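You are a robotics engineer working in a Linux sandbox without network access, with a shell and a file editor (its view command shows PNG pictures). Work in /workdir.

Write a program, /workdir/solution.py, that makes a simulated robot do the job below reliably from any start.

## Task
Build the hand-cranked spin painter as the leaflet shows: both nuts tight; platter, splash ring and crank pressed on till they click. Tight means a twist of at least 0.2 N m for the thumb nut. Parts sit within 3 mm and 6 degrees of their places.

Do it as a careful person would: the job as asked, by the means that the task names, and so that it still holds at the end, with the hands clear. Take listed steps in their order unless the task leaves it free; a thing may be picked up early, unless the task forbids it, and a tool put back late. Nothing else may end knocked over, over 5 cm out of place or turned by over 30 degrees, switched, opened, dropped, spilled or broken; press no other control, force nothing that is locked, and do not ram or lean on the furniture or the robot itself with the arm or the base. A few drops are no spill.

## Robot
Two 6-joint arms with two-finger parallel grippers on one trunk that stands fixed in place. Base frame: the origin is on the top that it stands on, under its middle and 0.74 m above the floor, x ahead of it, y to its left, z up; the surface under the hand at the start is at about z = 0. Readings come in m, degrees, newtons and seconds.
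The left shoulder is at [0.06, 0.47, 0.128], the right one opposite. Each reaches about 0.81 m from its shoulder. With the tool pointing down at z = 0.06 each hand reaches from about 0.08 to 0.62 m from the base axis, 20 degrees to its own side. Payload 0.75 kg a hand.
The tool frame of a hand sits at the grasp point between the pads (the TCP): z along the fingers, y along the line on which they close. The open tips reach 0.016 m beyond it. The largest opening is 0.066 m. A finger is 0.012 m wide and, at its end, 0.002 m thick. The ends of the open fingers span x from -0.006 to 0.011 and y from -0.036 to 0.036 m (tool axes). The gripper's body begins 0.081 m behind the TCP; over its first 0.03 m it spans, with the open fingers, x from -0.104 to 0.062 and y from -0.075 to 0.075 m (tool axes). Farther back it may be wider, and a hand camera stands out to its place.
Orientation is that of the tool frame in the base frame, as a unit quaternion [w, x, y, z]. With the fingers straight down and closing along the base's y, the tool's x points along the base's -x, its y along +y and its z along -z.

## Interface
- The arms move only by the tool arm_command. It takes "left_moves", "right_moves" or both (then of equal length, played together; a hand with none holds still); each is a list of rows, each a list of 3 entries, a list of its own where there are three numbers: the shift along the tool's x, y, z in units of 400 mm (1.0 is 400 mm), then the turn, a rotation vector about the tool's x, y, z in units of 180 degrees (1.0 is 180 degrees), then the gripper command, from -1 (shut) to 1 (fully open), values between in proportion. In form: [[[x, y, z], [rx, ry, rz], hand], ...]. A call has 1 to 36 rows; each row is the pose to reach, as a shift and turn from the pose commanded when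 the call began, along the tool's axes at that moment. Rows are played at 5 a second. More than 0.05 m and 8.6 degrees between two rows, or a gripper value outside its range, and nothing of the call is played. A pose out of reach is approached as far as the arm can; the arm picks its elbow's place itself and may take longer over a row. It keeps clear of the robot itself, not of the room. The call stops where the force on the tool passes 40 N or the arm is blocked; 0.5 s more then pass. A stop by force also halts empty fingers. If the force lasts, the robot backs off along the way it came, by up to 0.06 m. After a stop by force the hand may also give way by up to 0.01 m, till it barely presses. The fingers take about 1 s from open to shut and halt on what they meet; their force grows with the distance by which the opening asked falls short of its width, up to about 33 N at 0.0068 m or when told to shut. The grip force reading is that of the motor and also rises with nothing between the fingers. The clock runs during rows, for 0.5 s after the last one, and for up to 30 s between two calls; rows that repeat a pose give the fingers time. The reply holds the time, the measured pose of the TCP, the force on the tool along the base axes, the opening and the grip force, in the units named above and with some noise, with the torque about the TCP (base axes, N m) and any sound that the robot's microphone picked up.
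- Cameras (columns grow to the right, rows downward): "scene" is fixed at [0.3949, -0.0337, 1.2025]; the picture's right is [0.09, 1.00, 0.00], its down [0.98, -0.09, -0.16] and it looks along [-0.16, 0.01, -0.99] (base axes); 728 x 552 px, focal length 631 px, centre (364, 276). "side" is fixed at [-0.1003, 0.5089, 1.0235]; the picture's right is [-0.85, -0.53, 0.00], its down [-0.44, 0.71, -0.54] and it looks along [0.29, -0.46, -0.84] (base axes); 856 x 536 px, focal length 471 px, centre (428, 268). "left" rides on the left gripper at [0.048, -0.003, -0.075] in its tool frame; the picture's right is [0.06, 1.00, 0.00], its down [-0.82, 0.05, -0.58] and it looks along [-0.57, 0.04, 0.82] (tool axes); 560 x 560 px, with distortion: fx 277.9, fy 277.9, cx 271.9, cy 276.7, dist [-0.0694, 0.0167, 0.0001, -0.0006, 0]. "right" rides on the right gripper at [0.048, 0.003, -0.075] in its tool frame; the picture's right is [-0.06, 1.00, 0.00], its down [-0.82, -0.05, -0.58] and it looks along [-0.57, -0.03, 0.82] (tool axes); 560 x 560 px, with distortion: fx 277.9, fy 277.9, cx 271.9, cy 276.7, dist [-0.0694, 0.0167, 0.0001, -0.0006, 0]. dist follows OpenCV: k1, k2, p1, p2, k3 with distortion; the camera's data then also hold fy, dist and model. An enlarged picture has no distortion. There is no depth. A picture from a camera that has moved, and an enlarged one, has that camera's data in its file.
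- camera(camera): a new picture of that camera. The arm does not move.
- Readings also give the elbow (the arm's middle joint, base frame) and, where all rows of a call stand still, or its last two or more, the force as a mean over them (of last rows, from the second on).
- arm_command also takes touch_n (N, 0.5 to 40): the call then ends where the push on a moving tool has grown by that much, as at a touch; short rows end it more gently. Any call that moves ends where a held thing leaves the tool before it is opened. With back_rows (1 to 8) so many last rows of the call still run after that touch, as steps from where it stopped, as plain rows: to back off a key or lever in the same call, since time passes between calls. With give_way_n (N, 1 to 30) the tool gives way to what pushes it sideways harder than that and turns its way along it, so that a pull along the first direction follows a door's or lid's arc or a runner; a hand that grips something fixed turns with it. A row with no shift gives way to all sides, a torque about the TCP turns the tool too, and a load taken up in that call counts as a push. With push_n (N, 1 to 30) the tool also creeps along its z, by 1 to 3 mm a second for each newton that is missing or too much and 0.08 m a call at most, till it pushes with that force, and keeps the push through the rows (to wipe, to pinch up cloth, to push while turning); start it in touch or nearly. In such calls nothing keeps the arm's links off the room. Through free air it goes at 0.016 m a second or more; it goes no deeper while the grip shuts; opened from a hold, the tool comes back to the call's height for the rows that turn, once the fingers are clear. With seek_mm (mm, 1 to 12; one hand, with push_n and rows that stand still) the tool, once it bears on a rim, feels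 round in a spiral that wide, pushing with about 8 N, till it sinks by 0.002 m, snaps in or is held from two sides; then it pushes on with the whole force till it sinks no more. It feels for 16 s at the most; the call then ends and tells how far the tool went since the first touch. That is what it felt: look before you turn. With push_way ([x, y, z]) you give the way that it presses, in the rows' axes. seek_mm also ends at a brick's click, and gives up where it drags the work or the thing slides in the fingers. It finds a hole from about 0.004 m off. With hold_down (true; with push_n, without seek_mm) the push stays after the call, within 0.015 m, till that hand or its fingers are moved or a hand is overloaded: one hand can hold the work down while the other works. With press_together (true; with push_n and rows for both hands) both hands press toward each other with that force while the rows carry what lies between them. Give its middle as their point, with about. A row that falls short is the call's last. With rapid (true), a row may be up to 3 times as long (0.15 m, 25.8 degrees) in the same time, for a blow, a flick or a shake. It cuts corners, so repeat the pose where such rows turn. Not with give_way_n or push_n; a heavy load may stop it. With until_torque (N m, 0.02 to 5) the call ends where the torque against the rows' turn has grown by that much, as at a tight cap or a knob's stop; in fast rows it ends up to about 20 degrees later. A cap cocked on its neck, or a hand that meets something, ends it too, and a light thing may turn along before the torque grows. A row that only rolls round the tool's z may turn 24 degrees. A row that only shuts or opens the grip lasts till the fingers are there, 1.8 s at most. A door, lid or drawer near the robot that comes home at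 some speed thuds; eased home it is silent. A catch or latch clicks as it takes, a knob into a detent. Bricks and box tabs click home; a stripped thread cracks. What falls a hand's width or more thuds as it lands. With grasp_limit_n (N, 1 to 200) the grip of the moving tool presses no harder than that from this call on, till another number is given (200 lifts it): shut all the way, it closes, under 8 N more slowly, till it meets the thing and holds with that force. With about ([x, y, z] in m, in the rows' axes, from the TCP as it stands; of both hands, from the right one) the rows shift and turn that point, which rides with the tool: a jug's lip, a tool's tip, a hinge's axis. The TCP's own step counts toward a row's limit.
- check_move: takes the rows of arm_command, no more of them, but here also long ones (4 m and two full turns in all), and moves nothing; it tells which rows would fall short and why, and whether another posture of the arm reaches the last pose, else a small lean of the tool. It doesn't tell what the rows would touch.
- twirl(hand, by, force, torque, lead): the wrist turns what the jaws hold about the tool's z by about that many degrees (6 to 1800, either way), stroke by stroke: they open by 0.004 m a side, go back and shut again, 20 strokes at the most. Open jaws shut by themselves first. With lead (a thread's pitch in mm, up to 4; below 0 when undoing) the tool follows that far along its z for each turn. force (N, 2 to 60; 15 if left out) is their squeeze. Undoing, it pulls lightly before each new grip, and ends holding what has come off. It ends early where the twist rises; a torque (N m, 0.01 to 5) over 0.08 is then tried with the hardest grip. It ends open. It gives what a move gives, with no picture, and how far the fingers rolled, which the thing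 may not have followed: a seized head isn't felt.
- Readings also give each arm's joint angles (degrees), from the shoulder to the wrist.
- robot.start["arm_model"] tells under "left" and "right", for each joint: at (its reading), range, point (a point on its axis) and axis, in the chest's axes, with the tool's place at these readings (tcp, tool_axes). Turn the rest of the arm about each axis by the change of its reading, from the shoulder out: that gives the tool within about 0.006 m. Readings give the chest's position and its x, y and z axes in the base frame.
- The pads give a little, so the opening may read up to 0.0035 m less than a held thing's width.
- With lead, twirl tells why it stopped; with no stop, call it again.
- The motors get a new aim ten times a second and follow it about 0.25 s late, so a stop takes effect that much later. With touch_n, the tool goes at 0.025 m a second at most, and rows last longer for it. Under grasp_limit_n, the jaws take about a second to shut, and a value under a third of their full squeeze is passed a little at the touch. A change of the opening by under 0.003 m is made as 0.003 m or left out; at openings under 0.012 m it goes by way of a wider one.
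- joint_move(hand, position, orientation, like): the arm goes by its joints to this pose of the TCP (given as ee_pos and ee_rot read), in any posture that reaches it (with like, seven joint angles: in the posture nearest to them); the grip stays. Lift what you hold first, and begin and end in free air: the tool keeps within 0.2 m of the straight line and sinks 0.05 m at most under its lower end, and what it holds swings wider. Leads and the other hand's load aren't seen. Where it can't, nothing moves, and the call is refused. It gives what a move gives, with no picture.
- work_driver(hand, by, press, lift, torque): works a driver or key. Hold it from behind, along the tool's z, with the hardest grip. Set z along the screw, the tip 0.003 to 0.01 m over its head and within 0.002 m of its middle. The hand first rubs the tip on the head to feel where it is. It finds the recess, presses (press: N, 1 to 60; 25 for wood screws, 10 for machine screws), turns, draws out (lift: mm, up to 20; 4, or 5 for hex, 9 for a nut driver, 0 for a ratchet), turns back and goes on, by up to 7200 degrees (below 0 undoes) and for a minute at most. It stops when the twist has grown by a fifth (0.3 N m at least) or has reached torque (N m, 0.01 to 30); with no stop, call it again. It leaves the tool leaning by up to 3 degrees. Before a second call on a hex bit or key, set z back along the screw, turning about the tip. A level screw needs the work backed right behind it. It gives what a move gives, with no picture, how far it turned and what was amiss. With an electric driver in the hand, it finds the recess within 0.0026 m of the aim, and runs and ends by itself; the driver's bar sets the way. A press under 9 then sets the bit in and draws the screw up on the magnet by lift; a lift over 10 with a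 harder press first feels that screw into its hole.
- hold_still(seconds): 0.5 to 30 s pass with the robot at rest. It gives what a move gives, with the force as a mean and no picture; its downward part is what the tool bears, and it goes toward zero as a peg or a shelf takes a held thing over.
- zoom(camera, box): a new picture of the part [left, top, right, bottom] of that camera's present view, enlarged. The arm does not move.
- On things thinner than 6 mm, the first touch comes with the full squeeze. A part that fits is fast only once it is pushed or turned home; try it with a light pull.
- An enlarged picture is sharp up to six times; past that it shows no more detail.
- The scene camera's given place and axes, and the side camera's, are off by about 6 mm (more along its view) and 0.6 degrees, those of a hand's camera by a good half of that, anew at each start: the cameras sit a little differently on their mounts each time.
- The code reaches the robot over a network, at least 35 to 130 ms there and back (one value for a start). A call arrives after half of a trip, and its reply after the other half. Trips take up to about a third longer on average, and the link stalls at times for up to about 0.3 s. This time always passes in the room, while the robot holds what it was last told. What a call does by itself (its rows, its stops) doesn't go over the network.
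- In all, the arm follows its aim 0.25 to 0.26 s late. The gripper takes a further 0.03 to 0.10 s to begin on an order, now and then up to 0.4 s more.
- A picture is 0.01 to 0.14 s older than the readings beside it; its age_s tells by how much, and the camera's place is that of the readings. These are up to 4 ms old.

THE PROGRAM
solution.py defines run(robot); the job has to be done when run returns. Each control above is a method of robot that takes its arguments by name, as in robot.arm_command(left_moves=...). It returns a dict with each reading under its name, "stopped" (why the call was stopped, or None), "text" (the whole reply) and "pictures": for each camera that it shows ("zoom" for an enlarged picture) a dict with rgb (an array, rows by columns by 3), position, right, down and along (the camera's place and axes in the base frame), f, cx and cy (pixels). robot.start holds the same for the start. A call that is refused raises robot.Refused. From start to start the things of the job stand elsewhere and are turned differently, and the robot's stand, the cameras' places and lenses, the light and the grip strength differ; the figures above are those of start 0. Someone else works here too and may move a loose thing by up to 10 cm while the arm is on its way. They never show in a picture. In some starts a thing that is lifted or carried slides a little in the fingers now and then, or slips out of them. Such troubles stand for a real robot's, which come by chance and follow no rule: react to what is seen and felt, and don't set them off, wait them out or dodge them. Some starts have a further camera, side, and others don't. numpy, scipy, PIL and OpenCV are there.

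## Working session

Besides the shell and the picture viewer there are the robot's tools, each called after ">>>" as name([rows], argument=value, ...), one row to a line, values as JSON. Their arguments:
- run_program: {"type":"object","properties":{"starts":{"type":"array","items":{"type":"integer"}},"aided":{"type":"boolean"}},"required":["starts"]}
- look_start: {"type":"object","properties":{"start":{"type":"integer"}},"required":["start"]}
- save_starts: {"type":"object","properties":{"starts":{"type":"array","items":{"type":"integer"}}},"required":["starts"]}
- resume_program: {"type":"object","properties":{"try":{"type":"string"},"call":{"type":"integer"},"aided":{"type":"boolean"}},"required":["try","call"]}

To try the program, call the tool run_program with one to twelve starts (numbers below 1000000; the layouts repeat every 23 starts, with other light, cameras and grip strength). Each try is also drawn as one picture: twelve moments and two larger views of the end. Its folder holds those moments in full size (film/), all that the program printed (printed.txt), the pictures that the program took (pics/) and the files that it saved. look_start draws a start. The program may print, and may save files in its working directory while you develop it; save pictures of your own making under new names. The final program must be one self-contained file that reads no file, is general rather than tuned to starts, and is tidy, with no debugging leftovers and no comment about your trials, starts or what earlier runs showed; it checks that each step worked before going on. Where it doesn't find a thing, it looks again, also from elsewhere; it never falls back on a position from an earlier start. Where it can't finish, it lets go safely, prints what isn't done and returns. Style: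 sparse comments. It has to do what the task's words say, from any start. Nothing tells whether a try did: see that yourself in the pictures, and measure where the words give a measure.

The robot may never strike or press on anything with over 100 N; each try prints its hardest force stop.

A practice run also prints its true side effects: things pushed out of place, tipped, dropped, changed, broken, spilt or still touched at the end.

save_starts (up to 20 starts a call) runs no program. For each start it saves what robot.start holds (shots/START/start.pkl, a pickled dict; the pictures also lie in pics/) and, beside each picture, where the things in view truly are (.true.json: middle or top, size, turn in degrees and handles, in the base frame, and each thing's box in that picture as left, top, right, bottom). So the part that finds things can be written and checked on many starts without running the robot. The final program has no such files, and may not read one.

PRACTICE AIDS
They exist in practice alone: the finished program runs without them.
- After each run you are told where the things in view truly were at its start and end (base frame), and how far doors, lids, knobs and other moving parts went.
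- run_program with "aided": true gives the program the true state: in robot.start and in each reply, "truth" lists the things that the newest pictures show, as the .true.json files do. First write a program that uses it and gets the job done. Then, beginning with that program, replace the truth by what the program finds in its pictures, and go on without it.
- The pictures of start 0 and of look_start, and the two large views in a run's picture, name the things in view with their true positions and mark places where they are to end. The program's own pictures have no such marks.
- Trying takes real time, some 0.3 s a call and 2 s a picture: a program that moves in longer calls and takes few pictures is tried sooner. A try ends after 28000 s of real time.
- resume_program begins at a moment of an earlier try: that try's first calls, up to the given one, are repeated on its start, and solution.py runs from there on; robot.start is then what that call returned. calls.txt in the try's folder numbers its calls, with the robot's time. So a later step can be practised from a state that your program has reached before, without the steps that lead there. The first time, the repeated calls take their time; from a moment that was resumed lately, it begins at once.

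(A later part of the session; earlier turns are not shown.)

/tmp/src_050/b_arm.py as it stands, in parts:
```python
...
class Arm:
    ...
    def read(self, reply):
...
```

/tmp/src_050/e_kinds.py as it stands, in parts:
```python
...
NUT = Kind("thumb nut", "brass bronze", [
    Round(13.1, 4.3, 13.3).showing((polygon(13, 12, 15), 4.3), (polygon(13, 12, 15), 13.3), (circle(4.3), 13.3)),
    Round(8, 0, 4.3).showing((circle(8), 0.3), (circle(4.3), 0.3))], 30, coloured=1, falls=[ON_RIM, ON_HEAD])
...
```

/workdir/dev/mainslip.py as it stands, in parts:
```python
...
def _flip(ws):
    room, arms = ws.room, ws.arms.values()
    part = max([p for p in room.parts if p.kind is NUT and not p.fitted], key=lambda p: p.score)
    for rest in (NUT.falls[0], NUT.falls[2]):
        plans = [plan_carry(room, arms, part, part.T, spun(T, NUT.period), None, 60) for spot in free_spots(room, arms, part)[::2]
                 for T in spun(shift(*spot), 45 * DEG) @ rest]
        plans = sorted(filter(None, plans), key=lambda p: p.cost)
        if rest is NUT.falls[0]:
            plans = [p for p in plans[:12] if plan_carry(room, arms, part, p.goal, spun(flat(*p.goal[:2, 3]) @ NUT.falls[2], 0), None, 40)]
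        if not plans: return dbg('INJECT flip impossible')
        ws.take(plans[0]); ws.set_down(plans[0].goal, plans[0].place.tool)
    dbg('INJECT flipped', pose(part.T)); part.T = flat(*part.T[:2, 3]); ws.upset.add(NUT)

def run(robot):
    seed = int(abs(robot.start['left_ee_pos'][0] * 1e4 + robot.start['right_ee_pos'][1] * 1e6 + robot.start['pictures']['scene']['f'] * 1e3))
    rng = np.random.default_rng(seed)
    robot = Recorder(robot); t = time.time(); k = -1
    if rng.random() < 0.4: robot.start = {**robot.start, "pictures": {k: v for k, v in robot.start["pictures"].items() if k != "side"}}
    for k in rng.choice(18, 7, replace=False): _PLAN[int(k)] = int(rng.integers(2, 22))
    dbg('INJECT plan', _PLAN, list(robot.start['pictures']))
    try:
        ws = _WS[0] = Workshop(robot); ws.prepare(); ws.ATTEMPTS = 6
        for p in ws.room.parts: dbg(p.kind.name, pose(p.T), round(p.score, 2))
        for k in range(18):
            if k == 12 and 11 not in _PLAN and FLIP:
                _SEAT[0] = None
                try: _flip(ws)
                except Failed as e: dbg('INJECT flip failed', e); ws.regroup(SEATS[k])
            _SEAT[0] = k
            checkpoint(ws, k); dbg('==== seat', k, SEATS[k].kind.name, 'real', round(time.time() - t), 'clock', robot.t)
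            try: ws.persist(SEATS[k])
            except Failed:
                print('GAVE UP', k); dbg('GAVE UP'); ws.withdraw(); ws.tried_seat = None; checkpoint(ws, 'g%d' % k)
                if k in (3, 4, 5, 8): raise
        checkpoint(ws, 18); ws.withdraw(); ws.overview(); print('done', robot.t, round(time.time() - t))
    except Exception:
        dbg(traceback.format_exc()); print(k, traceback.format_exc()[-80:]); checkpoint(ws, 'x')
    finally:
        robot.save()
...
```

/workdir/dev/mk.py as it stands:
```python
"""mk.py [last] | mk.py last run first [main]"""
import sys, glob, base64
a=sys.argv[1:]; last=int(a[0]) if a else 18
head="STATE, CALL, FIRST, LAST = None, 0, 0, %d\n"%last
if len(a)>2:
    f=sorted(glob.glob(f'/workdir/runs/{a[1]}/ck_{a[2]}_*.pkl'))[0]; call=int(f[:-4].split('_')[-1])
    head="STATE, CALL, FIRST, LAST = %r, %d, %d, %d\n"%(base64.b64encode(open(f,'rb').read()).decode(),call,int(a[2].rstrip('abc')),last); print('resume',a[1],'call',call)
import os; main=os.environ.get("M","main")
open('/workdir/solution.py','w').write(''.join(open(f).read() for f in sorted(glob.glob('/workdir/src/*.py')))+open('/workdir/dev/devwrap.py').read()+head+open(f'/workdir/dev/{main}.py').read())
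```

>>> run_program(starts=[50,52,54,57,69,70])

```text
start 50: the program ran to its end; ended at 1531 s after 1362 calls; force stops 0; side effects: none; picture: runs/050_start50/film.png
truly, at the start (base frame, m): spinner base middle [0.274, 0.018, 0.038], turned -88.0 degrees; axle collar middle [0.198, -0.331, 0.004], turned -39.0 degrees; axle collar middle [0.176, -0.178, 0.004], turned -29.0 degrees; axle collar middle [0.133, -0.172, 0.004], turned 82.0 degrees; large gear middle [0.305, -0.239, 0.026], turned -79.0 degrees; medium gear middle [0.35, -0.476, 0.013], turned -99.0 degrees; small gear middle [0.103, -0.002, 0.03], turned -9.0 degrees; bridge plate middle [0.418, 0.014, 0.02], turned -89.0 degrees; long spacer middle [0.66, -0.281, 0.018], turned 45.0 degrees; washer middle [0.489, -0.027, 0.014], turned -97.0 degrees; long spacer middle [0.093, -0.119, 0.018], turned -71.0 degrees; washer middle [0.483, -0.079, 0.014], turned -97.0 degrees; splash tub middle [0.289, 0.306, 0.028], turned -83.0 degrees; small blank canvas middle [0.459, 0.42, 0.009], turned -21.0 degrees; thumb nut middle [0.549, 0.271, 0.007], turned 31.0 degrees; thumb nut middle [0.128, 0.058, 0.007], turned -80.0 degrees
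truly, at the end (base frame, m): spinner base middle [0.255, 0.023, 0.038], turned -88.0 degrees; large gear middle [0.257, -0.044, 0.052], turned -87.0 degrees; medium gear middle [0.254, 0.037, 0.039], turned -20.0 degrees; bridge plate middle [0.255, 0.024, 0.061], turned -88.0 degrees; long spacer middle [0.261, -0.122, 0.035], turned 81.0 degrees; washer middle [0.249, 0.168, 0.062], turned 175.0 degrees; long spacer middle [0.249, 0.168, 0.035], turned -35.0 degrees; washer middle [0.26, -0.121, 0.062], turned -155.0 degrees; splash tub middle [0.252, 0.084, 0.089], turned -65.0 degrees; small blank canvas middle [0.253, 0.082, 0.1], turned -88.0 degrees; thumb nut middle [0.261, -0.122, 0.069], turned -101.0 degrees; thumb nut middle [0.249, 0.168, 0.069], turned 60.0 degrees; platter middle [0.252, 0.083, 0.089], turned 2.0 degrees; splash ring middle [0.252, 0.084, 0.122], turned 16.0 degrees; crank middle [0.258, -0.061, 0.083], turned -88.0 degrees; measuring cup middle [0.355, 0.608, 0.024], turned -90.0 degrees
axle collar: the axle collar was not where it had been seen
done 1529.3 2861

start 52: the program ran to its end; ended at 1392 s after 1244 calls; force stops 0; side effects: none; picture: runs/050_start52/film.png
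truly, at the start (base frame, m): spinner base middle [0.282, 0.01, 0.038], turned -92.0 degrees; axle collar middle [0.039, -0.33, 0.004], turned 96.0 degrees; axle collar middle [0.273, -0.247, 0.004], turned 27.0 degrees; axle collar middle [0.521, -0.466, 0.004], turned -157.0 degrees; large gear middle [0.588, -0.304, 0.026], turned 134.0 degrees; medium gear middle [0.404, -0.393, 0.013], turned 0.0 degrees; small gear middle [0.178, -0.202, 0.03], turned -93.0 degrees; bridge plate middle [0.418, 0.033, 0.02], turned -90.0 degrees; long spacer middle [0.318, -0.224, 0.018], turned -164.0 degrees; washer middle [0.488, -0.113, 0.014], turned -79.0 degrees; long spacer middle [0.309, -0.298, 0.018], turned -129.0 degrees; washer middle [0.498, -0.164, 0.014], turned -79.0 degrees; splash tub middle [0.212, 0.284, 0.028], turned -106.0 degrees; small blank canvas middle [0.343, 0.493, 0.009], turned -29.0 degrees; thumb nut middle [0.106, 0.05, 0.007], turned -9.0 degrees; thumb nut middle [0.5, 0.121, 0.007], turned 31.0 degrees
truly, at the end (base frame, m): spinner base middle [0.278, 0.005, 0.038], turned -92.0 degrees; large gear middle [0.276, -0.062, 0.052], turned -116.0 degrees; medium gear middle [0.278, 0.019, 0.039], turned 35.0 degrees; bridge plate middle [0.278, 0.006, 0.061], turned -91.0 degrees; splash tub middle [0.279, 0.066, 0.089], turned -64.0 degrees; small blank canvas middle [0.279, 0.064, 0.1], turned -91.0 degrees; thumb nut middle [0.281, 0.15, 0.069], turned 97.0 degrees; thumb nut middle [0.274, -0.14, 0.07], turned -83.0 degrees; platter middle [0.279, 0.065, 0.089], turned 179.0 degrees; splash ring middle [0.279, 0.066, 0.122], turned -155.0 degrees; crank middle [0.275, -0.079, 0.083], turned -91.0 degrees; measuring cup middle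 [0.355, 0.608, 0.024], turned -90.0 degrees; flower strainer middle [0.44, 0.64, 0.027], turned -90.0 degrees; yellow spout cap middle [0.287, 0.638, 0.012], turned 90.0 degrees; purple spout cap middle [0.235, 0.638, 0.012], turned 90.0 degrees; blue spout cap middle [0.287, 0.69, 0.012], turned 90.0 degrees
done 1390.9 2597

start 54: the program ran to its end; ended at 1780 s after 1527 calls; force stops 0; side effects: none; picture: runs/050_start54/film.png
truly, at the start (base frame, m): spinner base middle [0.301, -0.001, 0.038], turned -88.0 degrees; axle collar middle [0.182, -0.285, 0.004], turned -173.0 degrees; axle collar middle [0.199, -0.126, 0.004], turned 129.0 degrees; axle collar middle [0.199, -0.064, 0.004], turned 72.0 degrees; large gear middle [0.443, -0.272, 0.026], turned -89.0 degrees; medium gear middle [0.367, -0.404, 0.013], turned 62.0 degrees; small gear middle [0.451, -0.439, 0.03], turned 66.0 degrees; bridge plate middle [0.41, 0.02, 0.02], turned -90.0 degrees; long spacer middle [0.114, -0.006, 0.018], turned -1.0 degrees; washer middle [0.491, -0.079, 0.014], turned -99.0 degrees; long spacer middle [0.165, -0.375, 0.018], turned 156.0 degrees; washer middle [0.482, -0.13, 0.014], turned -99.0 degrees; splash tub middle [0.105, 0.175, 0.028], turned -170.0 degrees; small blank canvas middle [0.383, 0.418, 0.009], turned 72.0 degrees; thumb nut middle [0.481, 0.015, 0.007], turned -50.0 degrees; thumb nut middle [0.576, 0.314, 0.007], turned -98.0 degrees
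truly, at the end (base frame, m): spinner base middle [0.286, 0.001, 0.038], turned -88.0 degrees; large gear middle [0.289, -0.066, 0.052], turned -53.0 degrees; medium gear middle [0.286, 0.014, 0.039], turned 116.0 degrees; bridge plate middle [0.286, 0.0, 0.061], turned -88.0 degrees; long spacer middle [0.28, 0.145, 0.035], turned 31.0 degrees; washer middle [0.28, 0.146, 0.062], turned -51.0 degrees; washer middle [0.292, -0.144, 0.062], turned 7.0 degrees; splash tub middle [0.283, 0.06, 0.089], turned -106.0 degrees; small blank canvas middle [0.283, 0.06, 0.1], turned 2.0 degrees; thumb nut middle [0.292, -0.144, 0.069], turned 159.0 degrees; thumb nut middle [0.28, 0.146, 0.069], turned -144.0 degrees; platter middle [0.284, 0.059, 0.089], turned 2.0 degrees; splash ring middle [0.283, 0.06, 0.122], turned 108.0 degrees; crank middle [0.289, -0.083, 0.083], turned -87.0 degrees; measuring cup middle [0.355, 0.608, 0.024], turned -90.0 degrees; flower strainer middle [0.44, 0.64, 0.027], turned -90.0 degrees
bridge plate: the hand met something on its way down
platter: the platter was not where it had been seen
done 1777.5 3318

start 57: the program ran to its end; ended at 1441 s after 1318 calls; force stops 0; side effects: none; picture: runs/050_start57/film.png
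truly, at the start (base frame, m): spinner base middle [0.293, 0.002, 0.038], turned -85.0 degrees; axle collar middle [0.132, -0.023, 0.004], turned -166.0 degrees; axle collar middle [0.293, -0.45, 0.004], turned 138.0 degrees; axle collar middle [0.425, -0.401, 0.004], turned 165.0 degrees; large gear middle [0.428, -0.276, 0.026], turned 176.0 degrees; medium gear middle [0.176, -0.25, 0.013], turned -180.0 degrees; small gear middle [0.659, -0.232, 0.03], turned 9.0 degrees; bridge plate middle [0.418, 0.011, 0.02], turned -90.0 degrees; long spacer middle [0.318, -0.377, 0.018], turned 42.0 degrees; washer middle [0.481, -0.052, 0.014], turned -84.0 degrees; long spacer middle [0.486, -0.475, 0.018], turned 106.0 degrees; washer middle [0.486, -0.103, 0.014], turned -84.0 degrees; splash tub middle [0.217, 0.29, 0.028], turned -67.0 degrees; small blank canvas middle [0.238, 0.554, 0.009], turned 179.0 degrees; thumb nut middle [0.499, 0.072, 0.007], turned -55.0 degrees; thumb nut middle [0.525, 0.399, 0.007], turned -11.0 degrees
truly, at the end (base frame, m): spinner base middle [0.287, 0.004, 0.038], turned -83.0 degrees; large gear middle [0.294, -0.062, 0.052], turned -157.0 degrees; medium gear middle [0.285, 0.017, 0.039], turned -165.0 degrees; bridge plate middle [0.286, 0.005, 0.061], turned -83.0 degrees; long spacer middle [0.271, 0.148, 0.035], turned 106.0 degrees; washer middle [0.303, -0.14, 0.062], turned -32.0 degrees; washer middle [0.27, 0.148, 0.062], turned -47.0 degrees; splash tub middle [0.279, 0.064, 0.089], turned -30.0 degrees; small blank canvas middle [0.28, 0.063, 0.1], turned 97.0 degrees; thumb nut middle [0.303, -0.14, 0.069], turned 14.0 degrees; thumb nut middle [0.27, 0.148, 0.069], turned -10.0 degrees; platter middle [0.28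, 0.063, 0.089], turned -173.0 degrees; splash ring middle [0.279, 0.064, 0.122], turned 18.0 degrees; crank middle [0.296, -0.079, 0.083], turned -83.0 degrees; measuring cup middle [0.355, 0.608, 0.024], turned -90.0 degrees; flower strainer middle [0.44, 0.64, 0.027], turned -90.0 degrees
done 1439.6 2761

start 69: the program ran to its end; ended at 1238 s after 1106 calls; force stops 0; side effects: none; picture: runs/050_start69/film.png
truly, at the start (base frame, m): spinner base middle [0.251, 0.03, 0.038], turned -91.0 degrees; axle collar middle [0.311, -0.302, 0.004], turned -151.0 degrees; axle collar middle [0.07, -0.038, 0.004], turned 64.0 degrees; axle collar middle [0.166, -0.306, 0.004], turned 166.0 degrees; large gear middle [0.402, -0.424, 0.026], turned -46.0 degrees; medium gear middle [0.0, -0.155, 0.013], turned 2.0 degrees; small gear middle [0.18, -0.247, 0.03], turned 178.0 degrees; bridge plate middle [0.36, 0.02, 0.02], turned -90.0 degrees; long spacer middle [0.109, -0.153, 0.018], turned 59.0 degrees; washer middle [0.425, -0.066, 0.014], turned -85.0 degrees; washer middle [0.43, -0.118, 0.014], turned -85.0 degrees; splash tub middle [0.283, 0.274, 0.028], turned -90.0 degrees; small blank canvas middle [0.057, 0.279, 0.009], turned -160.0 degrees; thumb nut middle [0.426, -0.181, 0.007], turned 162.0 degrees; thumb nut middle [0.438, 0.118, 0.007], turned 62.0 degrees; platter middle [0.275, 0.48, 0.013], turned 42.0 degrees
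truly, at the end (base frame, m): spinner base middle [0.244, 0.028, 0.038], turned -90.0 degrees; large gear middle [0.244, -0.039, 0.052], turned 26.0 degrees; medium gear middle [0.244, 0.041, 0.039], turned -8.0 degrees; bridge plate middle [0.245, 0.028, 0.061], turned -90.0 degrees; long spacer middle [0.246, 0.173, 0.036], turned 79.0 degrees; washer middle [0.243, -0.117, 0.062], turned 6.0 degrees; splash tub middle [0.245, 0.088, 0.089], turned -60.0 degrees; small blank canvas middle [0.245, 0.087, 0.1], turned 180.0 degrees; thumb nut middle [0.243, -0.117, 0.069], turned 155.0 degrees; thumb nut middle [0.245, 0.173, 0.07], turned -20.0 degrees; platter middle [0.245, 0.088, 0.089], turned 0.0 degrees; splash ring middle [0.245, 0.088, 0.122], turned 174.0 degrees; crank middle [0.244, -0.056, 0.083], turned -91.0 degrees; measuring cup middle [0.305, 0.608, 0.024], turned -90.0 degrees; yellow spout cap middle [0.237, 0.638, 0.012], turned 90.0 degrees; purple spout cap middle [0.185, 0.638, 0.012], turned 90.0 degrees
done 1237.3 2300

start 70: the program ran to its end; ended at 1272 s after 1121 calls; force stops 0; side effects: none; picture: runs/050_start70/film.png
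truly, at the start (base frame, m): spinner base middle [0.304, 0.041, 0.038], turned -91.0 degrees; axle collar middle [0.163, -0.239, 0.004], turned 23.0 degrees; axle collar middle [0.256, -0.245, 0.004], turned -104.0 degrees; axle collar middle [0.105, -0.321, 0.004], turned 96.0 degrees; large gear middle [0.373, -0.226, 0.026], turned -90.0 degrees; medium gear middle [0.446, -0.415, 0.013], turned 97.0 degrees; small gear middle [0.221, -0.163, 0.03], turned 21.0 degrees; bridge plate middle [0.411, 0.012, 0.02], turned -89.0 degrees; long spacer middle [0.126, -0.062, 0.018], turned 134.0 degrees; washer middle [0.492, 0.01, 0.014], turned -86.0 degrees; long spacer middle [0.279, -0.475, 0.018], turned 134.0 degrees; washer middle [0.496, -0.042, 0.014], turned -86.0 degrees; splash tub middle [0.272, 0.311, 0.028], turned -90.0 degrees; small blank canvas middle [0.142, 0.104, 0.009], turned 60.0 degrees; thumb nut middle [0.48, 0.084, 0.007], turned -100.0 degrees; thumb nut middle [0.162, 0.036, 0.007], turned -52.0 degrees
truly, at the end (base frame, m): spinner base middle [0.303, 0.039, 0.038], turned -93.0 degrees; axle collar middle [0.305, 0.098, 0.022], turned -85.0 degrees; large gear middle [0.299, -0.028, 0.052], turned -74.0 degrees; medium gear middle [0.303, 0.053, 0.039], turned 140.0 degrees; bridge plate middle [0.302, 0.04, 0.061], turned -93.0 degrees; long spacer middle [0.309, 0.184, 0.035], turned 177.0 degrees; washer middle [0.309, 0.184, 0.062], turned -147.0 degrees; long spacer middle [0.296, -0.106, 0.035], turned -168.0 degrees; washer middle [0.296, -0.106, 0.062], turned -37.0 degrees; splash tub middle [0.305, 0.098, 0.089], turned -62.0 degrees; small blank canvas middle [0.305, 0.098, 0.1], turned 87.0 degrees; thumb nut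 middle [0.296, -0.106, 0.069], turned 21.0 degrees; thumb nut middle [0.309, 0.184, 0.069], turned 149.0 degrees; platter middle [0.305, 0.098, 0.089], turned -3.0 degrees; splash ring middle [0.305, 0.098, 0.122], turned -174.0 degrees; crank middle [0.298, -0.045, 0.083], turned -93.0 degrees
thumb nut: the thumb nut was not where it had been seen
done 1270.5 2390
```

```bash
cd /workdir; for s in 50 52 54 57 69 70; do d=runs/050_start$s; echo "== $s snaps $(grep -c -i 'heard.*snap' $d/dbg.txt) other sounds: $(grep -i 'heard' $d/dbg.txt | grep -v snap | wc -l) pecks $(grep -c ' peck' $d/dbg.txt) wiggled $(grep -c wiggled $d/dbg.txt)"; grep tighten $d/dbg.txt | awk '{print $1, $(NF-2), $(NF-1)}' | tr '\n' ';'; echo; done; n=$(grep -n "TROUBLE the hand met" runs/050_start54/dbg.txt | head -1 | cut -d: -f1); sed -n "$((n-30)),$((n+12))p" runs/050_start54/dbg.txt | cut -c1-170
```

```text
== 50 snaps 3 other sounds: 0 pecks 30 wiggled 3
770 0.3 0.33];783 0.4 0.53];993 0.46 0.54];
== 52 snaps 3 other sounds: 0 pecks 28 wiggled 4
747 0.37 0.48];914 0.32 0.42];
== 54 snaps 3 other sounds: 0 pecks 41 wiggled 3
920 0.37 0.53];1085 0.38 0.49];
== 57 snaps 3 other sounds: 0 pecks 34 wiggled 3
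788 0.35 0.51];943 0.38 0.45];
== 69 snaps 3 other sounds: 0 pecks 22 wiggled 2
680 0.37 0.44];832 0.5 ];
== 70 snaps 3 other sounds: 0 pecks 28 wiggled 0
690 0.41 0.53];860 0.36 0.41];
 577    approach [0.72 0.45 0.76] [ 2.3 -6.7 -1.7]
 579    approach [-0.39 -1.04  8.65] [ 3.9 -6.6 -2.5]
 580    approach [-0.69 -0.52  3.95] [ 4.  -6.5 -2.7]
 581    approach [-0.79 -0.22  1.55] [ 3.5 -7.  -2.1]
 582    approach [-0.49 -0.72  0.04] [ 2.1 -5.1 -2.7]
 583    lower [-0.57 -0.15  4.76] [ 1.8 -6.1 -1.7]
 584    lower [-0.75  0.16  3.63] [ 2.2 -7.2  3.1]
 585       fit 175 feel pic 194 (0.00 0.00 -0.04 | 0.08 -0.05 -0.00) 0.87
 585 feel bridge plate (0.00 0.00 0.04 | -0.05 0.08 0.01) 0.87 width 0.0476
 585 peck [-0.75 -0.5 ] (-1.50 -0.34 23.09 | 0.02 -0.01 -0.07) -0.9 [ 2.2 -7.2  3.1]
 587       fit 176 feel pic 195 (0.04 -0.23 0.34 | -3.47 -0.32 -0.10) 0.86
 587 feel bridge plate (-0.24 0.03 -0.33 | -0.16 -3.48 0.11) 0.86 width 0.0476
 587 peckW [-1.62  1.47] (-1.58 1.24 18.45 | -2.80 -0.03 -0.01) 2.5 [ 0.3 -0.8 -3. ]
 589       fit 177 feel pic 196 (-0.01 -0.04 -0.13 | -0.17 0.12 0.03) 0.87
 589 feel bridge plate (-0.03 -0.01 0.13 | 0.12 -0.17 -0.04) 0.87 width 0.0476
 589    carry (1.24 0.20 6.57 | 2.89 -0.24 0.21)
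 591       fit 178 feel pic 197 (-0.01 -0.01 -0.01 | -0.02 0.09 0.01) 0.87
 591 feel bridge plate (-0.01 -0.01 0.01 | 0.09 -0.02 -0.01) 0.87 width 0.0476
 591    carry (0.03 -0.81 -5.00 | 0.27 -0.04 0.14)
 592       fit 179 track pic 198 (-0.64 -0.01 0.00 | 0.00 0.00 0.28) 0.71
 593    approach [ 1.05 -1.28  7.79] [-2.8  5.3 -3. ]
 594    approach [ 1.38 -1.84  7.35] [ 2.9 -5.4  1.3]
 595    approach [ 1.03 -0.64  4.2 ] [ 4.2 -7.   0.2]
 596    approach [ 0.91 -0.53  3.79] [ 5.1 -8.4  2.3]
 597    approach [ 0.98 -0.57  3.78] [ 4.7 -9.1  2.8]
 598    approach [ 0.71 -0.33  3.84] [ 4.5 -8.5  1.9]
 599    approach [ 0.24 -0.09  3.73] [ 4.5 -8.8  5. ]
 600    approach [ 0.18 -0.17  3.66] [ 4.5 -6.6  5.8]
 601    approach [ 0.21 -0.22  3.63] [ 4.5 -6.4  7.6]
 602    approach [ 0.36 -0.63  3.59] [ 3.5 -4.7  9.3]
 602 TROUBLE the hand met something on its way down 
 605       fit 180 feel pic 199 (-0.03 0.28 -0.15 | 4.28 0.30 0.01) 0.85
 605 feel bridge plate (0.28 -0.02 0.14 | 0.11 4.29 0.06) 0.85 width 0.0476
 605    carry (108.02 22.51 -76.38 | -2.99 0.54 -2.12)
 607       fit 181 feel pic 200 (-0.03 0.03 0.02 | 0.02 0.25 0.06) 0.86
 607 feel bridge plate (0.02 -0.03 -0.02 | 0.25 0.02 -0.07) 0.86 width 0.0476
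 607    carry (-0.42 -2.86 4.02 | -0.49 -0.56 -0.26)
 608    approach [-0.1   0.87  5.5 ] [ 5.4 -7.  -2.9]
 609    approach [-1.2  -0.37  1.47] [ 3.8 -4.3 -2.7]
 610    approach [-1.4  -0.16 -0.13] [-6.7  7.8 -3.9]
 611    lower [ 0.28 -0.75  2.13] [-5.4  5.4 -2.3]
 612    lower [ 0.47 -1.03  1.35] [-7.6  8.  -1.3]
 613    lower [ 0.65 -1.2   1.16] [ 4.  -6.8 -1. ]
```

```bash
cd /workdir/dev; python - <<'E'
s=open('mainslip.py').read()
s=s.replace("""    part = max([p for p in room.parts if p.kind is NUT and not p.fitted], key=lambda p: p.score)
""","""    part = max([p for p in room.parts if p.kind is NUT and not p.fitted], key=lambda p: p.score, default=None)
    if part is None: return
""")
s=s.replace("if k in (3, 4, 5, 8): raise","if k in (3, 4, 5, 8, 13, 14): raise").replace("ws.ATTEMPTS = 6","ws.ATTEMPTS = 7")
open('mainslip.py','w').write(s)
E
M=mainslip python mk.py; rm -rf ../runs/04[0-6]_start*/pics
```

```text
(no output)
```

>>> run_program(starts=[71,72,74,76,78,79])

```text
start 71: the program ran to its end; ended at 963 s after 887 calls; force stops 0; side effects: none; picture: runs/051_start71/film.png
truly, at the start (base frame, m): spinner base middle [0.297, 0.025, 0.038], turned -89.0 degrees; axle collar middle [0.209, -0.299, 0.004], turned 65.0 degrees; axle collar middle [0.235, -0.372, 0.004], turned -33.0 degrees; axle collar middle [0.51, -0.325, 0.004], turned -143.0 degrees; large gear middle [0.393, -0.219, 0.026], turned -90.0 degrees; medium gear middle [0.341, -0.34, 0.013], turned -40.0 degrees; small gear middle [0.412, -0.427, 0.03], turned -13.0 degrees; bridge plate middle [0.143, -0.071, 0.009], turned 87.0 degrees; long spacer middle [0.52, -0.241, 0.018], turned 147.0 degrees; washer middle [0.479, -0.052, 0.014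], turned -103.0 degrees; long spacer middle [0.307, -0.221, 0.018], turned 155.0 degrees; washer middle [0.467, -0.102, 0.014], turned -103.0 degrees; splash tub middle [0.077, 0.198, 0.028], turned 11.0 degrees; small blank canvas middle [0.533, 0.377, 0.009], turned 131.0 degrees; thumb nut middle [0.215, 0.276, 0.007], turned -123.0 degrees; thumb nut middle [0.477, 0.051, 0.007], turned 28.0 degrees
truly, at the end (base frame, m): spinner base middle [0.287, 0.029, 0.038], turned -85.0 degrees; axle collar middle [0.293, -0.038, 0.022], turned 134.0 degrees; axle collar middle [0.282, 0.087, 0.022], turned 0.0 degrees; axle collar middle [0.286, 0.043, 0.022], turned -137.0 degrees; large gear middle [0.293, -0.038, 0.052], turned -77.0 degrees; medium gear middle [0.286, 0.042, 0.039], turned 43.0 degrees; small gear middle [0.282, 0.087, 0.056], turned 66.0 degrees; bridge plate middle [0.287, 0.029, 0.061], turned -85.0 degrees; long spacer middle [0.3, -0.116, 0.036], turned 131.0 degrees; washer middle [0.275, 0.173, 0.062], turned -138.0 degrees; long spacer middle [0.275, 0.174, 0.035], turned 131.0 degrees; washer middle [0.299, -0.116, 0.062], turned -141.0 degrees; splash tub middle [0.077, 0.198, 0.028], turned 11.0 degrees; small blank canvas middle [0.533, 0.377, 0.009], turned 131.0 degrees; thumb nut middle [0.275, 0.173, 0.069], turned -33.0 degrees; thumb nut middle [0.477, 0.051, 0.007], turned 28.0 degrees
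axle collar: the part slipped out of the fingers
medium gear: the part slipped out of the fingers
washer: the washer has left the fingers
12                                ~~~~~~~~~^^^
IndexError: list index out of range

start 72: the program ran to its end; ended at 782 s after 714 calls; force stops 0; side effects: spin bridge is still touched; picture: runs/051_start72/film.png
truly, at the start (base frame, m): spinner base middle [0.286, -0.021, 0.038], turned -86.0 degrees; axle collar middle [0.095, -0.028, 0.004], turned -151.0 degrees; axle collar middle [0.048, -0.274, 0.004], turned 37.0 degrees; axle collar middle [0.424, -0.422, 0.004], turned 44.0 degrees; large gear middle [0.464, -0.244, 0.026], turned 6.0 degrees; medium gear middle [0.203, -0.428, 0.013], turned -153.0 degrees; small gear middle [0.317, -0.322, 0.03], turned -19.0 degrees; bridge plate middle [0.414, 0.018, 0.02], turned -94.0 degrees; long spacer middle [0.252, -0.271, 0.018], turned 84.0 degrees; washer middle [0.503, -0.095, 0.014], turned -101.0 degrees; long spacer middle [0.345, -0.252, 0.018], turned 57.0 degrees; washer middle [0.493, -0.146, 0.014], turned -101.0 degrees; splash tub middle [0.249, 0.232, 0.028], turned -90.0 degrees; small blank canvas middle [0.398, 0.429, 0.009], turned 12.0 degrees; thumb nut middle [0.572, 0.355, 0.007], turned 76.0 degrees; thumb nut middle [0.155, 0.103, 0.007], turned -72.0 degrees
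truly, at the end (base frame, m): spinner base middle [0.284, -0.022, 0.038], turned -85.0 degrees; large gear middle [0.29, -0.089, 0.052], turned 24.0 degrees; medium gear middle [0.282, -0.009, 0.039], turned -108.0 degrees; small gear middle [0.279, 0.037, 0.056], turned 63.0 degrees; bridge plate middle [0.248, -0.091, 0.264], turned -84.0 degrees; long spacer middle [0.296, -0.167, 0.036], turned 101.0 degrees; washer middle [0.503, -0.095, 0.014], turned -101.0 degrees; long spacer middle [0.271, 0.122, 0.036], turned 114.0 degrees; washer middle [0.493, -0.146, 0.014], turned -101.0 degrees; splash tub middle [0.249, 0.232, 0.028], turned -90.0 degrees; small blank canvas middle [0.398, 0.429, 0.009], turned 12.0 degrees; thumb nut middle [0.572, 0.355, 0.007], turned 76.0 degrees; thumb nut middle [0.155, 0.103, 0.007], turned -72.0 degrees; platter middle [0.278, 0.453, 0.013], turned -34.0 degrees; splash ring middle [0.41, 0.305, 0.012], turned 6.0 degrees; crank middle [0.589, -0.308, 0.01], turned -63.0 degrees
large gear: the large gear has left the fingers
long spacer: the part slipped out of the fingers
bridge plate: the part slipped out of the fingers
bridge plate: the bridge plate does not go down
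bridge plate: there is no place to put the bridge plate down
bridge plate: there is no place to put the bridge plate down
bridge plate: there is no place to put the bridge plate down
bridge plate: there is no place to put the bridge plate down
bridge plate: there is no place to put the bridge plate down
GAVE UP 8
The hand could not be taken clear.
8 } could not be fitted")
<run_path>.Failed: the bridge plate could not be fitted

start 74: the program ran to its end; ended at 1377 s after 1239 calls; force stops 0; side effects: none; picture: runs/051_start74/film.png
truly, at the start (base frame, m): spinner base middle [0.297, -0.089, 0.038], turned -89.0 degrees; axle collar middle [0.496, -0.288, 0.004], turned 1.0 degrees; axle collar middle [0.37, -0.518, 0.004], turned 38.0 degrees; axle collar middle [0.294, -0.48, 0.004], turned 55.0 degrees; large gear middle [0.573, -0.395, 0.026], turned 167.0 degrees; medium gear middle [0.433, -0.36, 0.013], turned 2.0 degrees; small gear middle [0.222, -0.383, 0.03], turned -179.0 degrees; bridge plate middle [0.425, -0.079, 0.02], turned -90.0 degrees; long spacer middle [0.315, -0.303, 0.018], turned -36.0 degrees; washer middle [0.494, -0.172, 0.014], turned -86.0 degrees; long spacer middle [0.169, -0.004, 0.018], turned 155.0 degrees; washer middle [0.498, -0.224, 0.014], turned -86.0 degrees; splash tub middle [0.274, 0.212, 0.028], turned -77.0 degrees; small blank canvas middle [0.06, 0.097, 0.009], turned 172.0 degrees; thumb nut middle [0.487, -0.013, 0.007], turned 151.0 degrees; thumb nut middle [0.384, 0.141, 0.007], turned 98.0 degrees
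truly, at the end (base frame, m): spinner base middle [0.295, -0.099, 0.038], turned -85.0 degrees; axle collar middle [0.293, -0.086, 0.022], turned -95.0 degrees; axle collar middle [0.29, -0.04, 0.022], turned 44.0 degrees; axle collar middle [0.3, -0.166, 0.022], turned -163.0 degrees; large gear middle [0.3, -0.166, 0.052], turned -129.0 degrees; medium gear middle [0.294, -0.086, 0.039], turned 42.0 degrees; small gear middle [0.29, -0.04, 0.056], turned -120.0 degrees; bridge plate middle [0.294, -0.099, 0.061], turned -85.0 degrees; long spacer middle [0.306, -0.243, 0.036], turned 87.0 degrees; washer middle [0.307, -0.244, 0.062], turned -33.0 degrees; long spacer middle [0.283, 0.046, 0.035], turned 176.0 degrees; washer middle [0.283, 0.045, 0.062], turned 23.0 degrees; splash tub middle [0.274, 0.212, 0.028], turned -77.0 degrees; small blank canvas middle [0.06, 0.097, 0.009], turned 172.0 degrees; thumb nut middle [0.487, -0.013, 0.007], turned 151.0 degrees; thumb nut middle [0.283, 0.046, 0.069], turned -13.0 degrees
axle collar: the part slipped out of the fingers
long spacer: the part slipped out of the fingers
bridge plate: the hand met something on its way down
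washer: the part slipped out of the fingers
washer: the hand met something on its way down
washer: the hand met something on its way down
washer: the washer lies otherwise than it had seemed
washer: the part slipped out of the fingers
12                                ~~~~~~~~~^^^
IndexError: list index out of range

start 76: the program ran to its end; ended at 981 s after 1101 calls; force stops 0; side effects: none; picture: runs/051_start76/film.png
truly, at the start (base frame, m): spinner base middle [0.263, -0.184, 0.038], turned -85.0 degrees; axle collar middle [0.232, -0.571, 0.004], turned 21.0 degrees; axle collar middle [0.277, -0.449, 0.004], turned 79.0 degrees; axle collar middle [0.333, -0.544, 0.004], turned -92.0 degrees; large gear middle [0.435, -0.447, 0.026], turned 144.0 degrees; medium gear middle [0.573, -0.44, 0.013], turned -52.0 degrees; small gear middle [0.326, -0.615, 0.03], turned -58.0 degrees; bridge plate middle [0.421, -0.174, 0.02], turned -92.0 degrees; long spacer middle [0.22, -0.489, 0.018], turned 67.0 degrees; washer middle [0.487, -0.266, 0.014], turned -91.0 degrees; long spacer middle [0.154, -0.264, 0.018], turned 117.0 degrees; washer middle [0.486, -0.318, 0.014], turned -91.0 degrees; splash tub middle [0.223, 0.09, 0.028], turned 176.0 degrees; small blank canvas middle [0.155, 0.341, 0.009], turned 76.0 degrees; thumb nut middle [0.481, -0.145, 0.007], turned 90.0 degrees; thumb nut middle [0.483, -0.196, 0.007], turned -16.0 degrees
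truly, at the end (base frame, m): spinner base middle [0.263, -0.183, 0.038], turned -85.0 degrees; axle collar middle [0.258, -0.124, 0.022], turned 143.0 degrees; axle collar middle [0.262, -0.17, 0.022], turned 132.0 degrees; axle collar middle [0.269, -0.25, 0.022], turned -166.0 degrees; large gear middle [0.435, -0.447, 0.026], turned 144.0 degrees; medium gear middle [0.573, -0.44, 0.013], turned -52.0 degrees; small gear middle [0.402, -0.421, 0.04], turned -28.0 degrees; bridge plate middle [0.421, -0.174, 0.02], turned -92.0 degrees; long spacer middle [0.22, -0.489, 0.018], turned 67.0 degrees; washer middle [0.487, -0.266, 0.014], turned -91.0 degrees; long spacer middle [0.154, -0.264, 0.018], turned 117.0 degrees; washer middle [0.486, -0.318, 0.014], turned -91.0 degrees; splash tub middle [0.223, 0.09, 0.028], turned 176.0 degrees; small blank canvas middle [0.155, 0.341, 0.009], turned 76.0 degrees; thumb nut middle [0.481, -0.145, 0.007], turned 90.0 degrees; thumb nut middle [0.483, -0.196, 0.007], turned -16.0 degrees
axle collar: the part slipped out of the fingers
axle collar: attempt to get argmax of an empty sequence
axle collar: attempt to get argmax of an empty sequence
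small gear: the part slipped out of the fingers
small gear: the small gear was not where it had been seen
small gear: the small gear was not where it had been seen
small gear: the small gear was not where it had been seen
small gear: the small gear was not where it had been seen
small gear: the small gear was not where it had been seen
small gear: the small gear lies otherwise than it had seemed
GAVE UP 3
3 me} could not be fitted")
<run_path>.Failed: the small gear could not be fitted

start 78: the program ran to its end; ended at 935 s after 859 calls; force stops 0; side effects: none; picture: runs/051_start78/film.png
truly, at the start (base frame, m): spinner base middle [0.298, -0.056, 0.038], turned -93.0 degrees; axle collar middle [0.095, -0.285, 0.004], turned -24.0 degrees; axle collar middle [0.432, -0.29, 0.004], turned -60.0 degrees; axle collar middle [0.296, -0.544, 0.004], turned 125.0 degrees; large gear middle [0.471, -0.404, 0.026], turned -92.0 degrees; medium gear middle [0.061, -0.12, 0.013], turned 102.0 degrees; small gear middle [0.372, -0.443, 0.03], turned -154.0 degrees; bridge plate middle [0.414, -0.068, 0.02], turned -90.0 degrees; long spacer middle [0.366, -0.322, 0.018], turned 143.0 degrees; washer middle [0.474, -0.16, 0.014], turned -89.0 degrees; long spacer middle [0.426, -0.545, 0.018], turned -67.0 degrees; washer middle [0.474, -0.212, 0.014], turned -89.0 degrees; splash tub middle [0.355, 0.199, 0.028], turned -3.0 degrees; small blank canvas middle [0.322, 0.341, 0.009], turned -144.0 degrees; thumb nut middle [0.182, 0.029, 0.007], turned 49.0 degrees; thumb nut middle [0.47, -0.003, 0.007], turned -1.0 degrees
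truly, at the end (base frame, m): spinner base middle [0.298, -0.055, 0.038], turned -93.0 degrees; axle collar middle [0.295, -0.123, 0.022], turned -114.0 degrees; axle collar middle [0.299, -0.042, 0.022], turned -18.0 degrees; axle collar middle [0.301, 0.003, 0.022], turned -162.0 degrees; large gear middle [0.471, -0.404, 0.026], turned -92.0 degrees; medium gear middle [0.061, -0.12, 0.013], turned 102.0 degrees; small gear middle [0.358, -0.11, 0.03], turned -77.0 degrees; bridge plate middle [0.414, -0.068, 0.021], turned -90.0 degrees; long spacer middle [0.366, -0.322, 0.018], turned 143.0 degrees; washer middle [0.474, -0.16, 0.014], turned -89.0 degrees; long spacer middle [0.426, -0.545, 0.018], turned -67.0 degrees; washer middle [0.474, -0.212, 0.014], turned -89.0 degrees; splash tub middle [0.355, 0.199, 0.028], turned -3.0 degrees; small blank canvas middle [0.322, 0.341, 0.009], turned -144.0 degrees; thumb nut middle [0.182, 0.029, 0.007], turned 49.0 degrees; thumb nut middle [0.47, -0.003, 0.007], turned -1.0 degrees
axle collar: the part slipped out of the fingers
small gear: the part slipped out of the fingers
small gear: the small gear was not where it had been seen
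small gear: the small gear was not where it had been seen
small gear: the small gear is not found
small gear: the small gear was not where it had been seen
small gear: the small gear lies otherwise than it had seemed
small gear: no hand can bring the small gear
GAVE UP 3
3 me} could not be fitted")
<run_path>.Failed: the small gear could not be fitted

start 79: the program ran to its end; ended at 1945 s after 1817 calls; force stops 0; side effects: none; picture: runs/051_start79/film.png
truly, at the start (base frame, m): spinner base middle [0.189, 0.01, 0.038], turned -92.0 degrees; axle collar middle [0.358, 0.042, 0.004], turned 95.0 degrees; axle collar middle [-0.01, -0.311, 0.004], turned -70.0 degrees; axle collar middle [0.202, -0.273, 0.004], turned -163.0 degrees; large gear middle [0.248, -0.419, 0.026], turned -8.0 degrees; medium gear middle [0.429, -0.328, 0.013], turned 41.0 degrees; small gear middle [0.38, -0.153, 0.03], turned 25.0 degrees; bridge plate middle [0.304, -0.007, 0.02], turned -91.0 degrees; long spacer middle [0.17, -0.22, 0.018], turned -68.0 degrees; washer middle [0.386, -0.042, 0.014], turned -88.0 degrees; long spacer middle [-0.061, -0.24, 0.018], turned 116.0 degrees; washer middle [0.388, -0.094, 0.014], turned -88.0 degrees; splash tub middle [0.187, 0.265, 0.028], turned -87.0 degrees; small blank canvas middle [0.275, 0.446, 0.009], turned -105.0 degrees; thumb nut middle [0.015, 0.074, 0.007], turned -95.0 degrees; thumb nut middle [0.383, 0.158, 0.007], turned -109.0 degrees
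truly, at the end (base frame, m): spinner base middle [0.187, 0.006, 0.038], turned -92.0 degrees; axle collar middle [0.187, 0.038, 0.065], turned 72.0 degrees; axle collar middle [0.189, 0.065, 0.022], turned -90.0 degrees; large gear middle [0.185, -0.061, 0.05], turned 70.0 degrees; medium gear middle [0.187, 0.019, 0.039], turned 81.0 degrees; small gear middle [0.189, 0.065, 0.056], turned -32.0 degrees; bridge plate middle [0.187, 0.006, 0.061], turned -92.0 degrees; long spacer middle [0.182, -0.139, 0.036], turned 154.0 degrees; washer middle [0.256, 0.071, 0.011], turned -113.0 degrees; long spacer middle [0.192, 0.15, 0.035], turned 113.0 degrees; washer middle [0.191, 0.151, 0.062], turned -40.0 degrees; splash tub middle [0.187, 0.265, 0.028], turned -87.0 degrees; small blank canvas middle [0.275, 0.446, 0.009], turned -105.0 degrees; thumb nut middle [0.015, 0.074, 0.007], turned -95.0 degrees; thumb nut middle [0.192, 0.151, 0.069], turned -134.0 degrees; platter middle [0.039, 0.312, 0.013], turned -44.0 degrees
axle collar: the part slipped out of the fingers
axle collar: the axle collar lies otherwise than it had seemed
axle collar: the fingers missed the axle collar
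axle collar: the axle collar was not where it had been seen
axle collar: the axle collar was not where it had been seen
axle collar: the axle collar was not where it had been seen
axle collar: the axle collar lies otherwise than it had seemed
axle collar: the axle collar was not where it had been seen
GAVE UP 2
small gear: the small gear has left the fingers
medium gear: the part slipped out of the fingers
large gear: the part slipped out of the fingers
long spacer: the part slipped out of the fingers
bridge plate: the hand met something on its way down
washer: the part slipped out of the fingers
washer: the washer was not where it had been seen
washer: the washer is not found
washer: the washer is not found
washer: the washer is not found
washer: the washer is not found
washer: the washer is not found
washer: the washer is not found
GAVE UP 10
12                                ~~~~~~~~~^^^
IndexError: list index out of range
```

```bash
cd /workdir; sed -i 's/NUT.falls\[2\]/NUT.falls[1]/g' dev/mainslip.py; cat dev/sm.sh; d=runs/051_start72; n=$(grep -n "==== seat 8" $d/dbg.txt | cut -d: -f1); tail -n +$n $d/dbg.txt | grep -v "  fit \|approach\|  lower" | cut -c1-170 | head -70
```

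```text
#!/bin/bash
# sm.sh RUN from to pattern
awk -v a=${2:-0} -v b=${3:-99999} '$1>=a && $1<=b' /workdir/runs/$1/dbg.txt | grep -v "   fit " | grep -E "${4:-====|TROUBLE|GAVE|INJECT|plan |inspect|stopped|heard}" | sed 's/ \[[-0-9. ]*\] \[[-0-9. ]*\]$//' | cut -c1-${5:-150}
 515 ==== seat 8 bridge plate real 805 clock 546.9
 515 plan bridge plate [409.9 19.6 12.0 | -94.5 tilt 0.0] direct left 0.9 0.5 0.4 [-50.  45.  58.  -7.  68.  46.] [-65.  34.  70.  -3.  65.  21.]
 520 inspect bridge plate [409.9 18.9 12.0 | -94.5 tilt 0.0] 0.87 0.94 0.87 1
 527 grasp width 0.0476 0.048 33.2
 529 feel bridge plate (1.09 -0.29 0.38 | -0.21 -0.27 -0.00) 0.85 width 0.0476
 529    carry (-131.20 -39.81 54.64 | -0.29 -0.35 10.07)
 531 feel bridge plate (0.06 -0.11 -0.34 | 0.38 0.12 -0.15) 0.87 width 0.0476
 531    carry (3.23 -0.36 6.45 | -0.95 -0.57 0.85)
 533 feel bridge plate (-0.01 -0.03 -0.01 | -0.01 -0.03 0.04) 0.87 width 0.0476
 533    carry (-3.06 -2.19 5.31 | -0.55 -0.21 -0.03)
 537 INJECT slip bridge plate [283.0 -20.5 92.6 | -85.2 tilt 0.2] 0.0
 537 TROUBLE the part slipped out of the fingers 
 542 find_work (0.15 0.40 0.00 | 0.00 0.00 0.09) 0.59 0.59
 560 check bridge plate (1.17 -0.17 -4.99 | -2.39 0.14 -4.71) 0.19 0.11 excess 1.9
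 564 check bridge plate (0.05 1.07 -10.34 | 1.40 -0.21 -1.87) 0.21 0.00 excess -6.3
 568 check bridge plate (-0.12 -0.91 -6.64 | -3.29 -0.02 7.21) 0.18 0.24 excess 2.8
 568 plan bridge plate [359.3 -15.2 14.0 | -87.4 tilt 13.3] direct right 1.7 1.3 0.4 [ 52.  47.  54.  14.  80. -38.] [ 62.  27.  83.   5.  61. -31.]
 572 inspect bridge plate [358.5 -17.5 13.3 | -87.6 tilt 19.1] 0.54 1.00 0.43 67
 582 grasp width 0.0476 0.048 32.5
 584 feel bridge plate (-1.72 -0.75 1.91 | 0.37 -0.12 0.07) 0.45 width 0.0476
 584    carry (-81.48 -8.09 49.60 | 1.69 -19.03 2.07)
 586 feel bridge plate (0.06 -0.00 -0.44 | 0.36 0.12 0.06) 0.46 width 0.0476
 586    carry (4.26 0.34 2.99 | 0.94 0.04 -0.49)
 588 feel bridge plate (0.08 -0.01 0.07 | 0.33 -0.11 -0.12) 0.45 width 0.0476
 588    carry (0.94 0.30 0.05 | 0.14 0.22 -0.12)
 597 feel bridge plate (-0.02 0.01 -0.06 | -0.04 -1.32 0.03) 0.45 width 0.0476
 597 peck [0. 0.] (-0.40 0.53 28.74 | 2.89 -0.71 -0.06) 13.2 [1.7 5.6 7.1]
 600 feel bridge plate (0.19 0.01 -0.02 | 0.15 -0.08 -0.06) 0.47 width 0.0476
 600    carry (-0.56 -1.69 -3.14 | -2.78 0.75 -0.07)
 602 feel bridge plate (0.08 -0.00 -0.06 | -0.05 -0.04 0.04) 0.47 width 0.0476
 602    carry (-0.84 0.97 3.05 | 0.35 -0.15 -0.10)
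 619 feel bridge plate (-1.82 0.08 -0.09 | -0.11 -4.28 0.04) 0.47 width 0.0476
 619 peck [ 0.25 -0.5 ] (0.02 1.13 20.26 | 2.58 1.06 0.17) 4.2 [ 3.6  6.8 -2.9]
 621 feel bridge plate (0.04 -0.01 0.13 | 0.10 0.06 -0.03) 0.48 width 0.0476
 621    carry (-0.68 -3.29 3.05 | -2.35 -1.12 -0.59)
 623 feel bridge plate (0.07 -0.05 0.04 | -0.30 -0.10 0.01) 0.47 width 0.0476
 623    carry (0.55 -0.95 3.40 | 0.20 -0.33 -0.35)
 629 feel bridge plate (0.31 0.09 -0.32 | 0.05 -1.73 0.02) 0.49 width 0.0476
 629 peck [ 0.25 -0.5 ] (0.51 -0.97 18.92 | 1.68 0.28 -0.35) -0.2 [ 0.7  0.5 -0.4]
 631 feel bridge plate (-0.64 0.05 -0.21 | -0.28 -4.75 0.01) 0.50 width 0.0476
 631 peckW [ 0.23 -2.2 ] (0.12 -1.57 14.51 | 4.15 0.73 0.29) 2.6 [ 0.4  1.7 -2.6]
 633 feel bridge plate (0.07 0.01 -0.12 | -0.14 -0.13 0.00) 0.53 width 0.0476
 633    carry (0.09 2.19 13.20 | -3.58 -1.24 -0.33)
 635 feel bridge plate (0.02 0.01 -0.04 | -0.06 -0.05 -0.01) 0.50 width 0.0476
 635    carry (0.32 -0.42 -7.03 | -0.68 -0.09 -0.38)
 637 feel bridge plate (-0.03 -0.02 0.09 | -0.01 -0.01 0.00) 0.52 width 0.0476
 637    carry (0.24 0.18 -1.15 | -0.12 0.17 -0.01)
 649 feel bridge plate (-0.58 0.02 -0.61 | 0.14 -6.41 -0.09) 0.51 width 0.0476
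 649 peck [-0.75 -0.75] (-0.35 -0.49 25.39 | 6.75 -0.20 0.01) 20.8 [4.2 7.3 2.1]
 651 feel bridge plate (-0.01 -0.01 0.52 | -0.03 -0.76 -0.13) 0.51 width 0.0476
 651    carry (1.03 0.99 2.04 | -6.95 -0.27 -0.13)
 653 feel bridge plate (-0.05 0.03 -0.38 | -0.09 0.13 -0.00) 0.53 width 0.0476
 653    carry (0.08 0.04 -5.04 | -0.36 -0.07 -0.17)
 668 feel bridge plate (-0.01 -0.03 -0.01 | 0.13 -0.03 0.05) 0.52 width 0.0476
 668 peck [1.25 0.25] (1.43 -0.46 18.89 | 0.04 -0.15 -0.14) -5.0 [ 1.9  2.9 -3.7]
 673 feel bridge plate (0.11 -0.00 1.12 | -0.31 0.07 0.03) 0.47 width 0.0476
 673 sunk 1.5 (1.24 -1.25 6.92 | 0.55 -0.01 -0.15) 7.0 [0.3 3.9 8.2]
 674 wiggled 0.8 (1.02 -1.43 5.31 | 0.06 0.11 -0.13) [1.9 4.  1.3]
 678 feel bridge plate (-0.00 0.02 -1.69 | -0.13 -1.49 0.14) 0.51 width 0.0476
 678 sunk 1.5 (1.19 -1.06 5.84 | 2.30 -0.01 -0.28) 11.0 [2.6 7.3 7.9]
 679 wiggled 1.0 (0.93 -0.87 5.64 | -0.25 0.32 0.06) [-1.4 -2.6  0.4]
 684 feel bridge plate (-0.09 -0.05 1.11 | -0.31 -2.84 0.12) 0.50 width 0.0476
 684 sunk 1.5 (1.44 -0.49 4.42 | 2.72 0.64 -0.25) 10.9 [-0.4  0.3 13.6]
 685 wiggled 1.3 (1.22 -0.68 4.05 | -0.33 0.14 0.16) [2.3 5.1 7.5]
 688 feel bridge plate (-0.16 -0.01 -0.92 | 0.02 -2.28 0.23) 0.52 width 0.0476
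 688 sunk 1.5 (1.12 -0.13 4.91 | 2.55 0.12 -0.05) 10.7 [ 1.6  4.4 10.1]
 689 wiggled 1.0 (1.24 -0.84 4.64 | 0.05 0.03 -0.12) [2.4 7.7 6.4]
 693 feel bridge plate (-0.18 0.02 -0.60 | 0.49 -2.30 0.08) 0.51 width 0.0476
 693 sunk 1.5 (1.08 -0.37 5.11 | 2.61 -0.40 -0.05) 11.2 [1.9 4.  9.5]
 694 wiggled 1.5 (2.01 0.34 4.74 | -0.10 0.25 0.23) [2.6 7.2 7.6]
```

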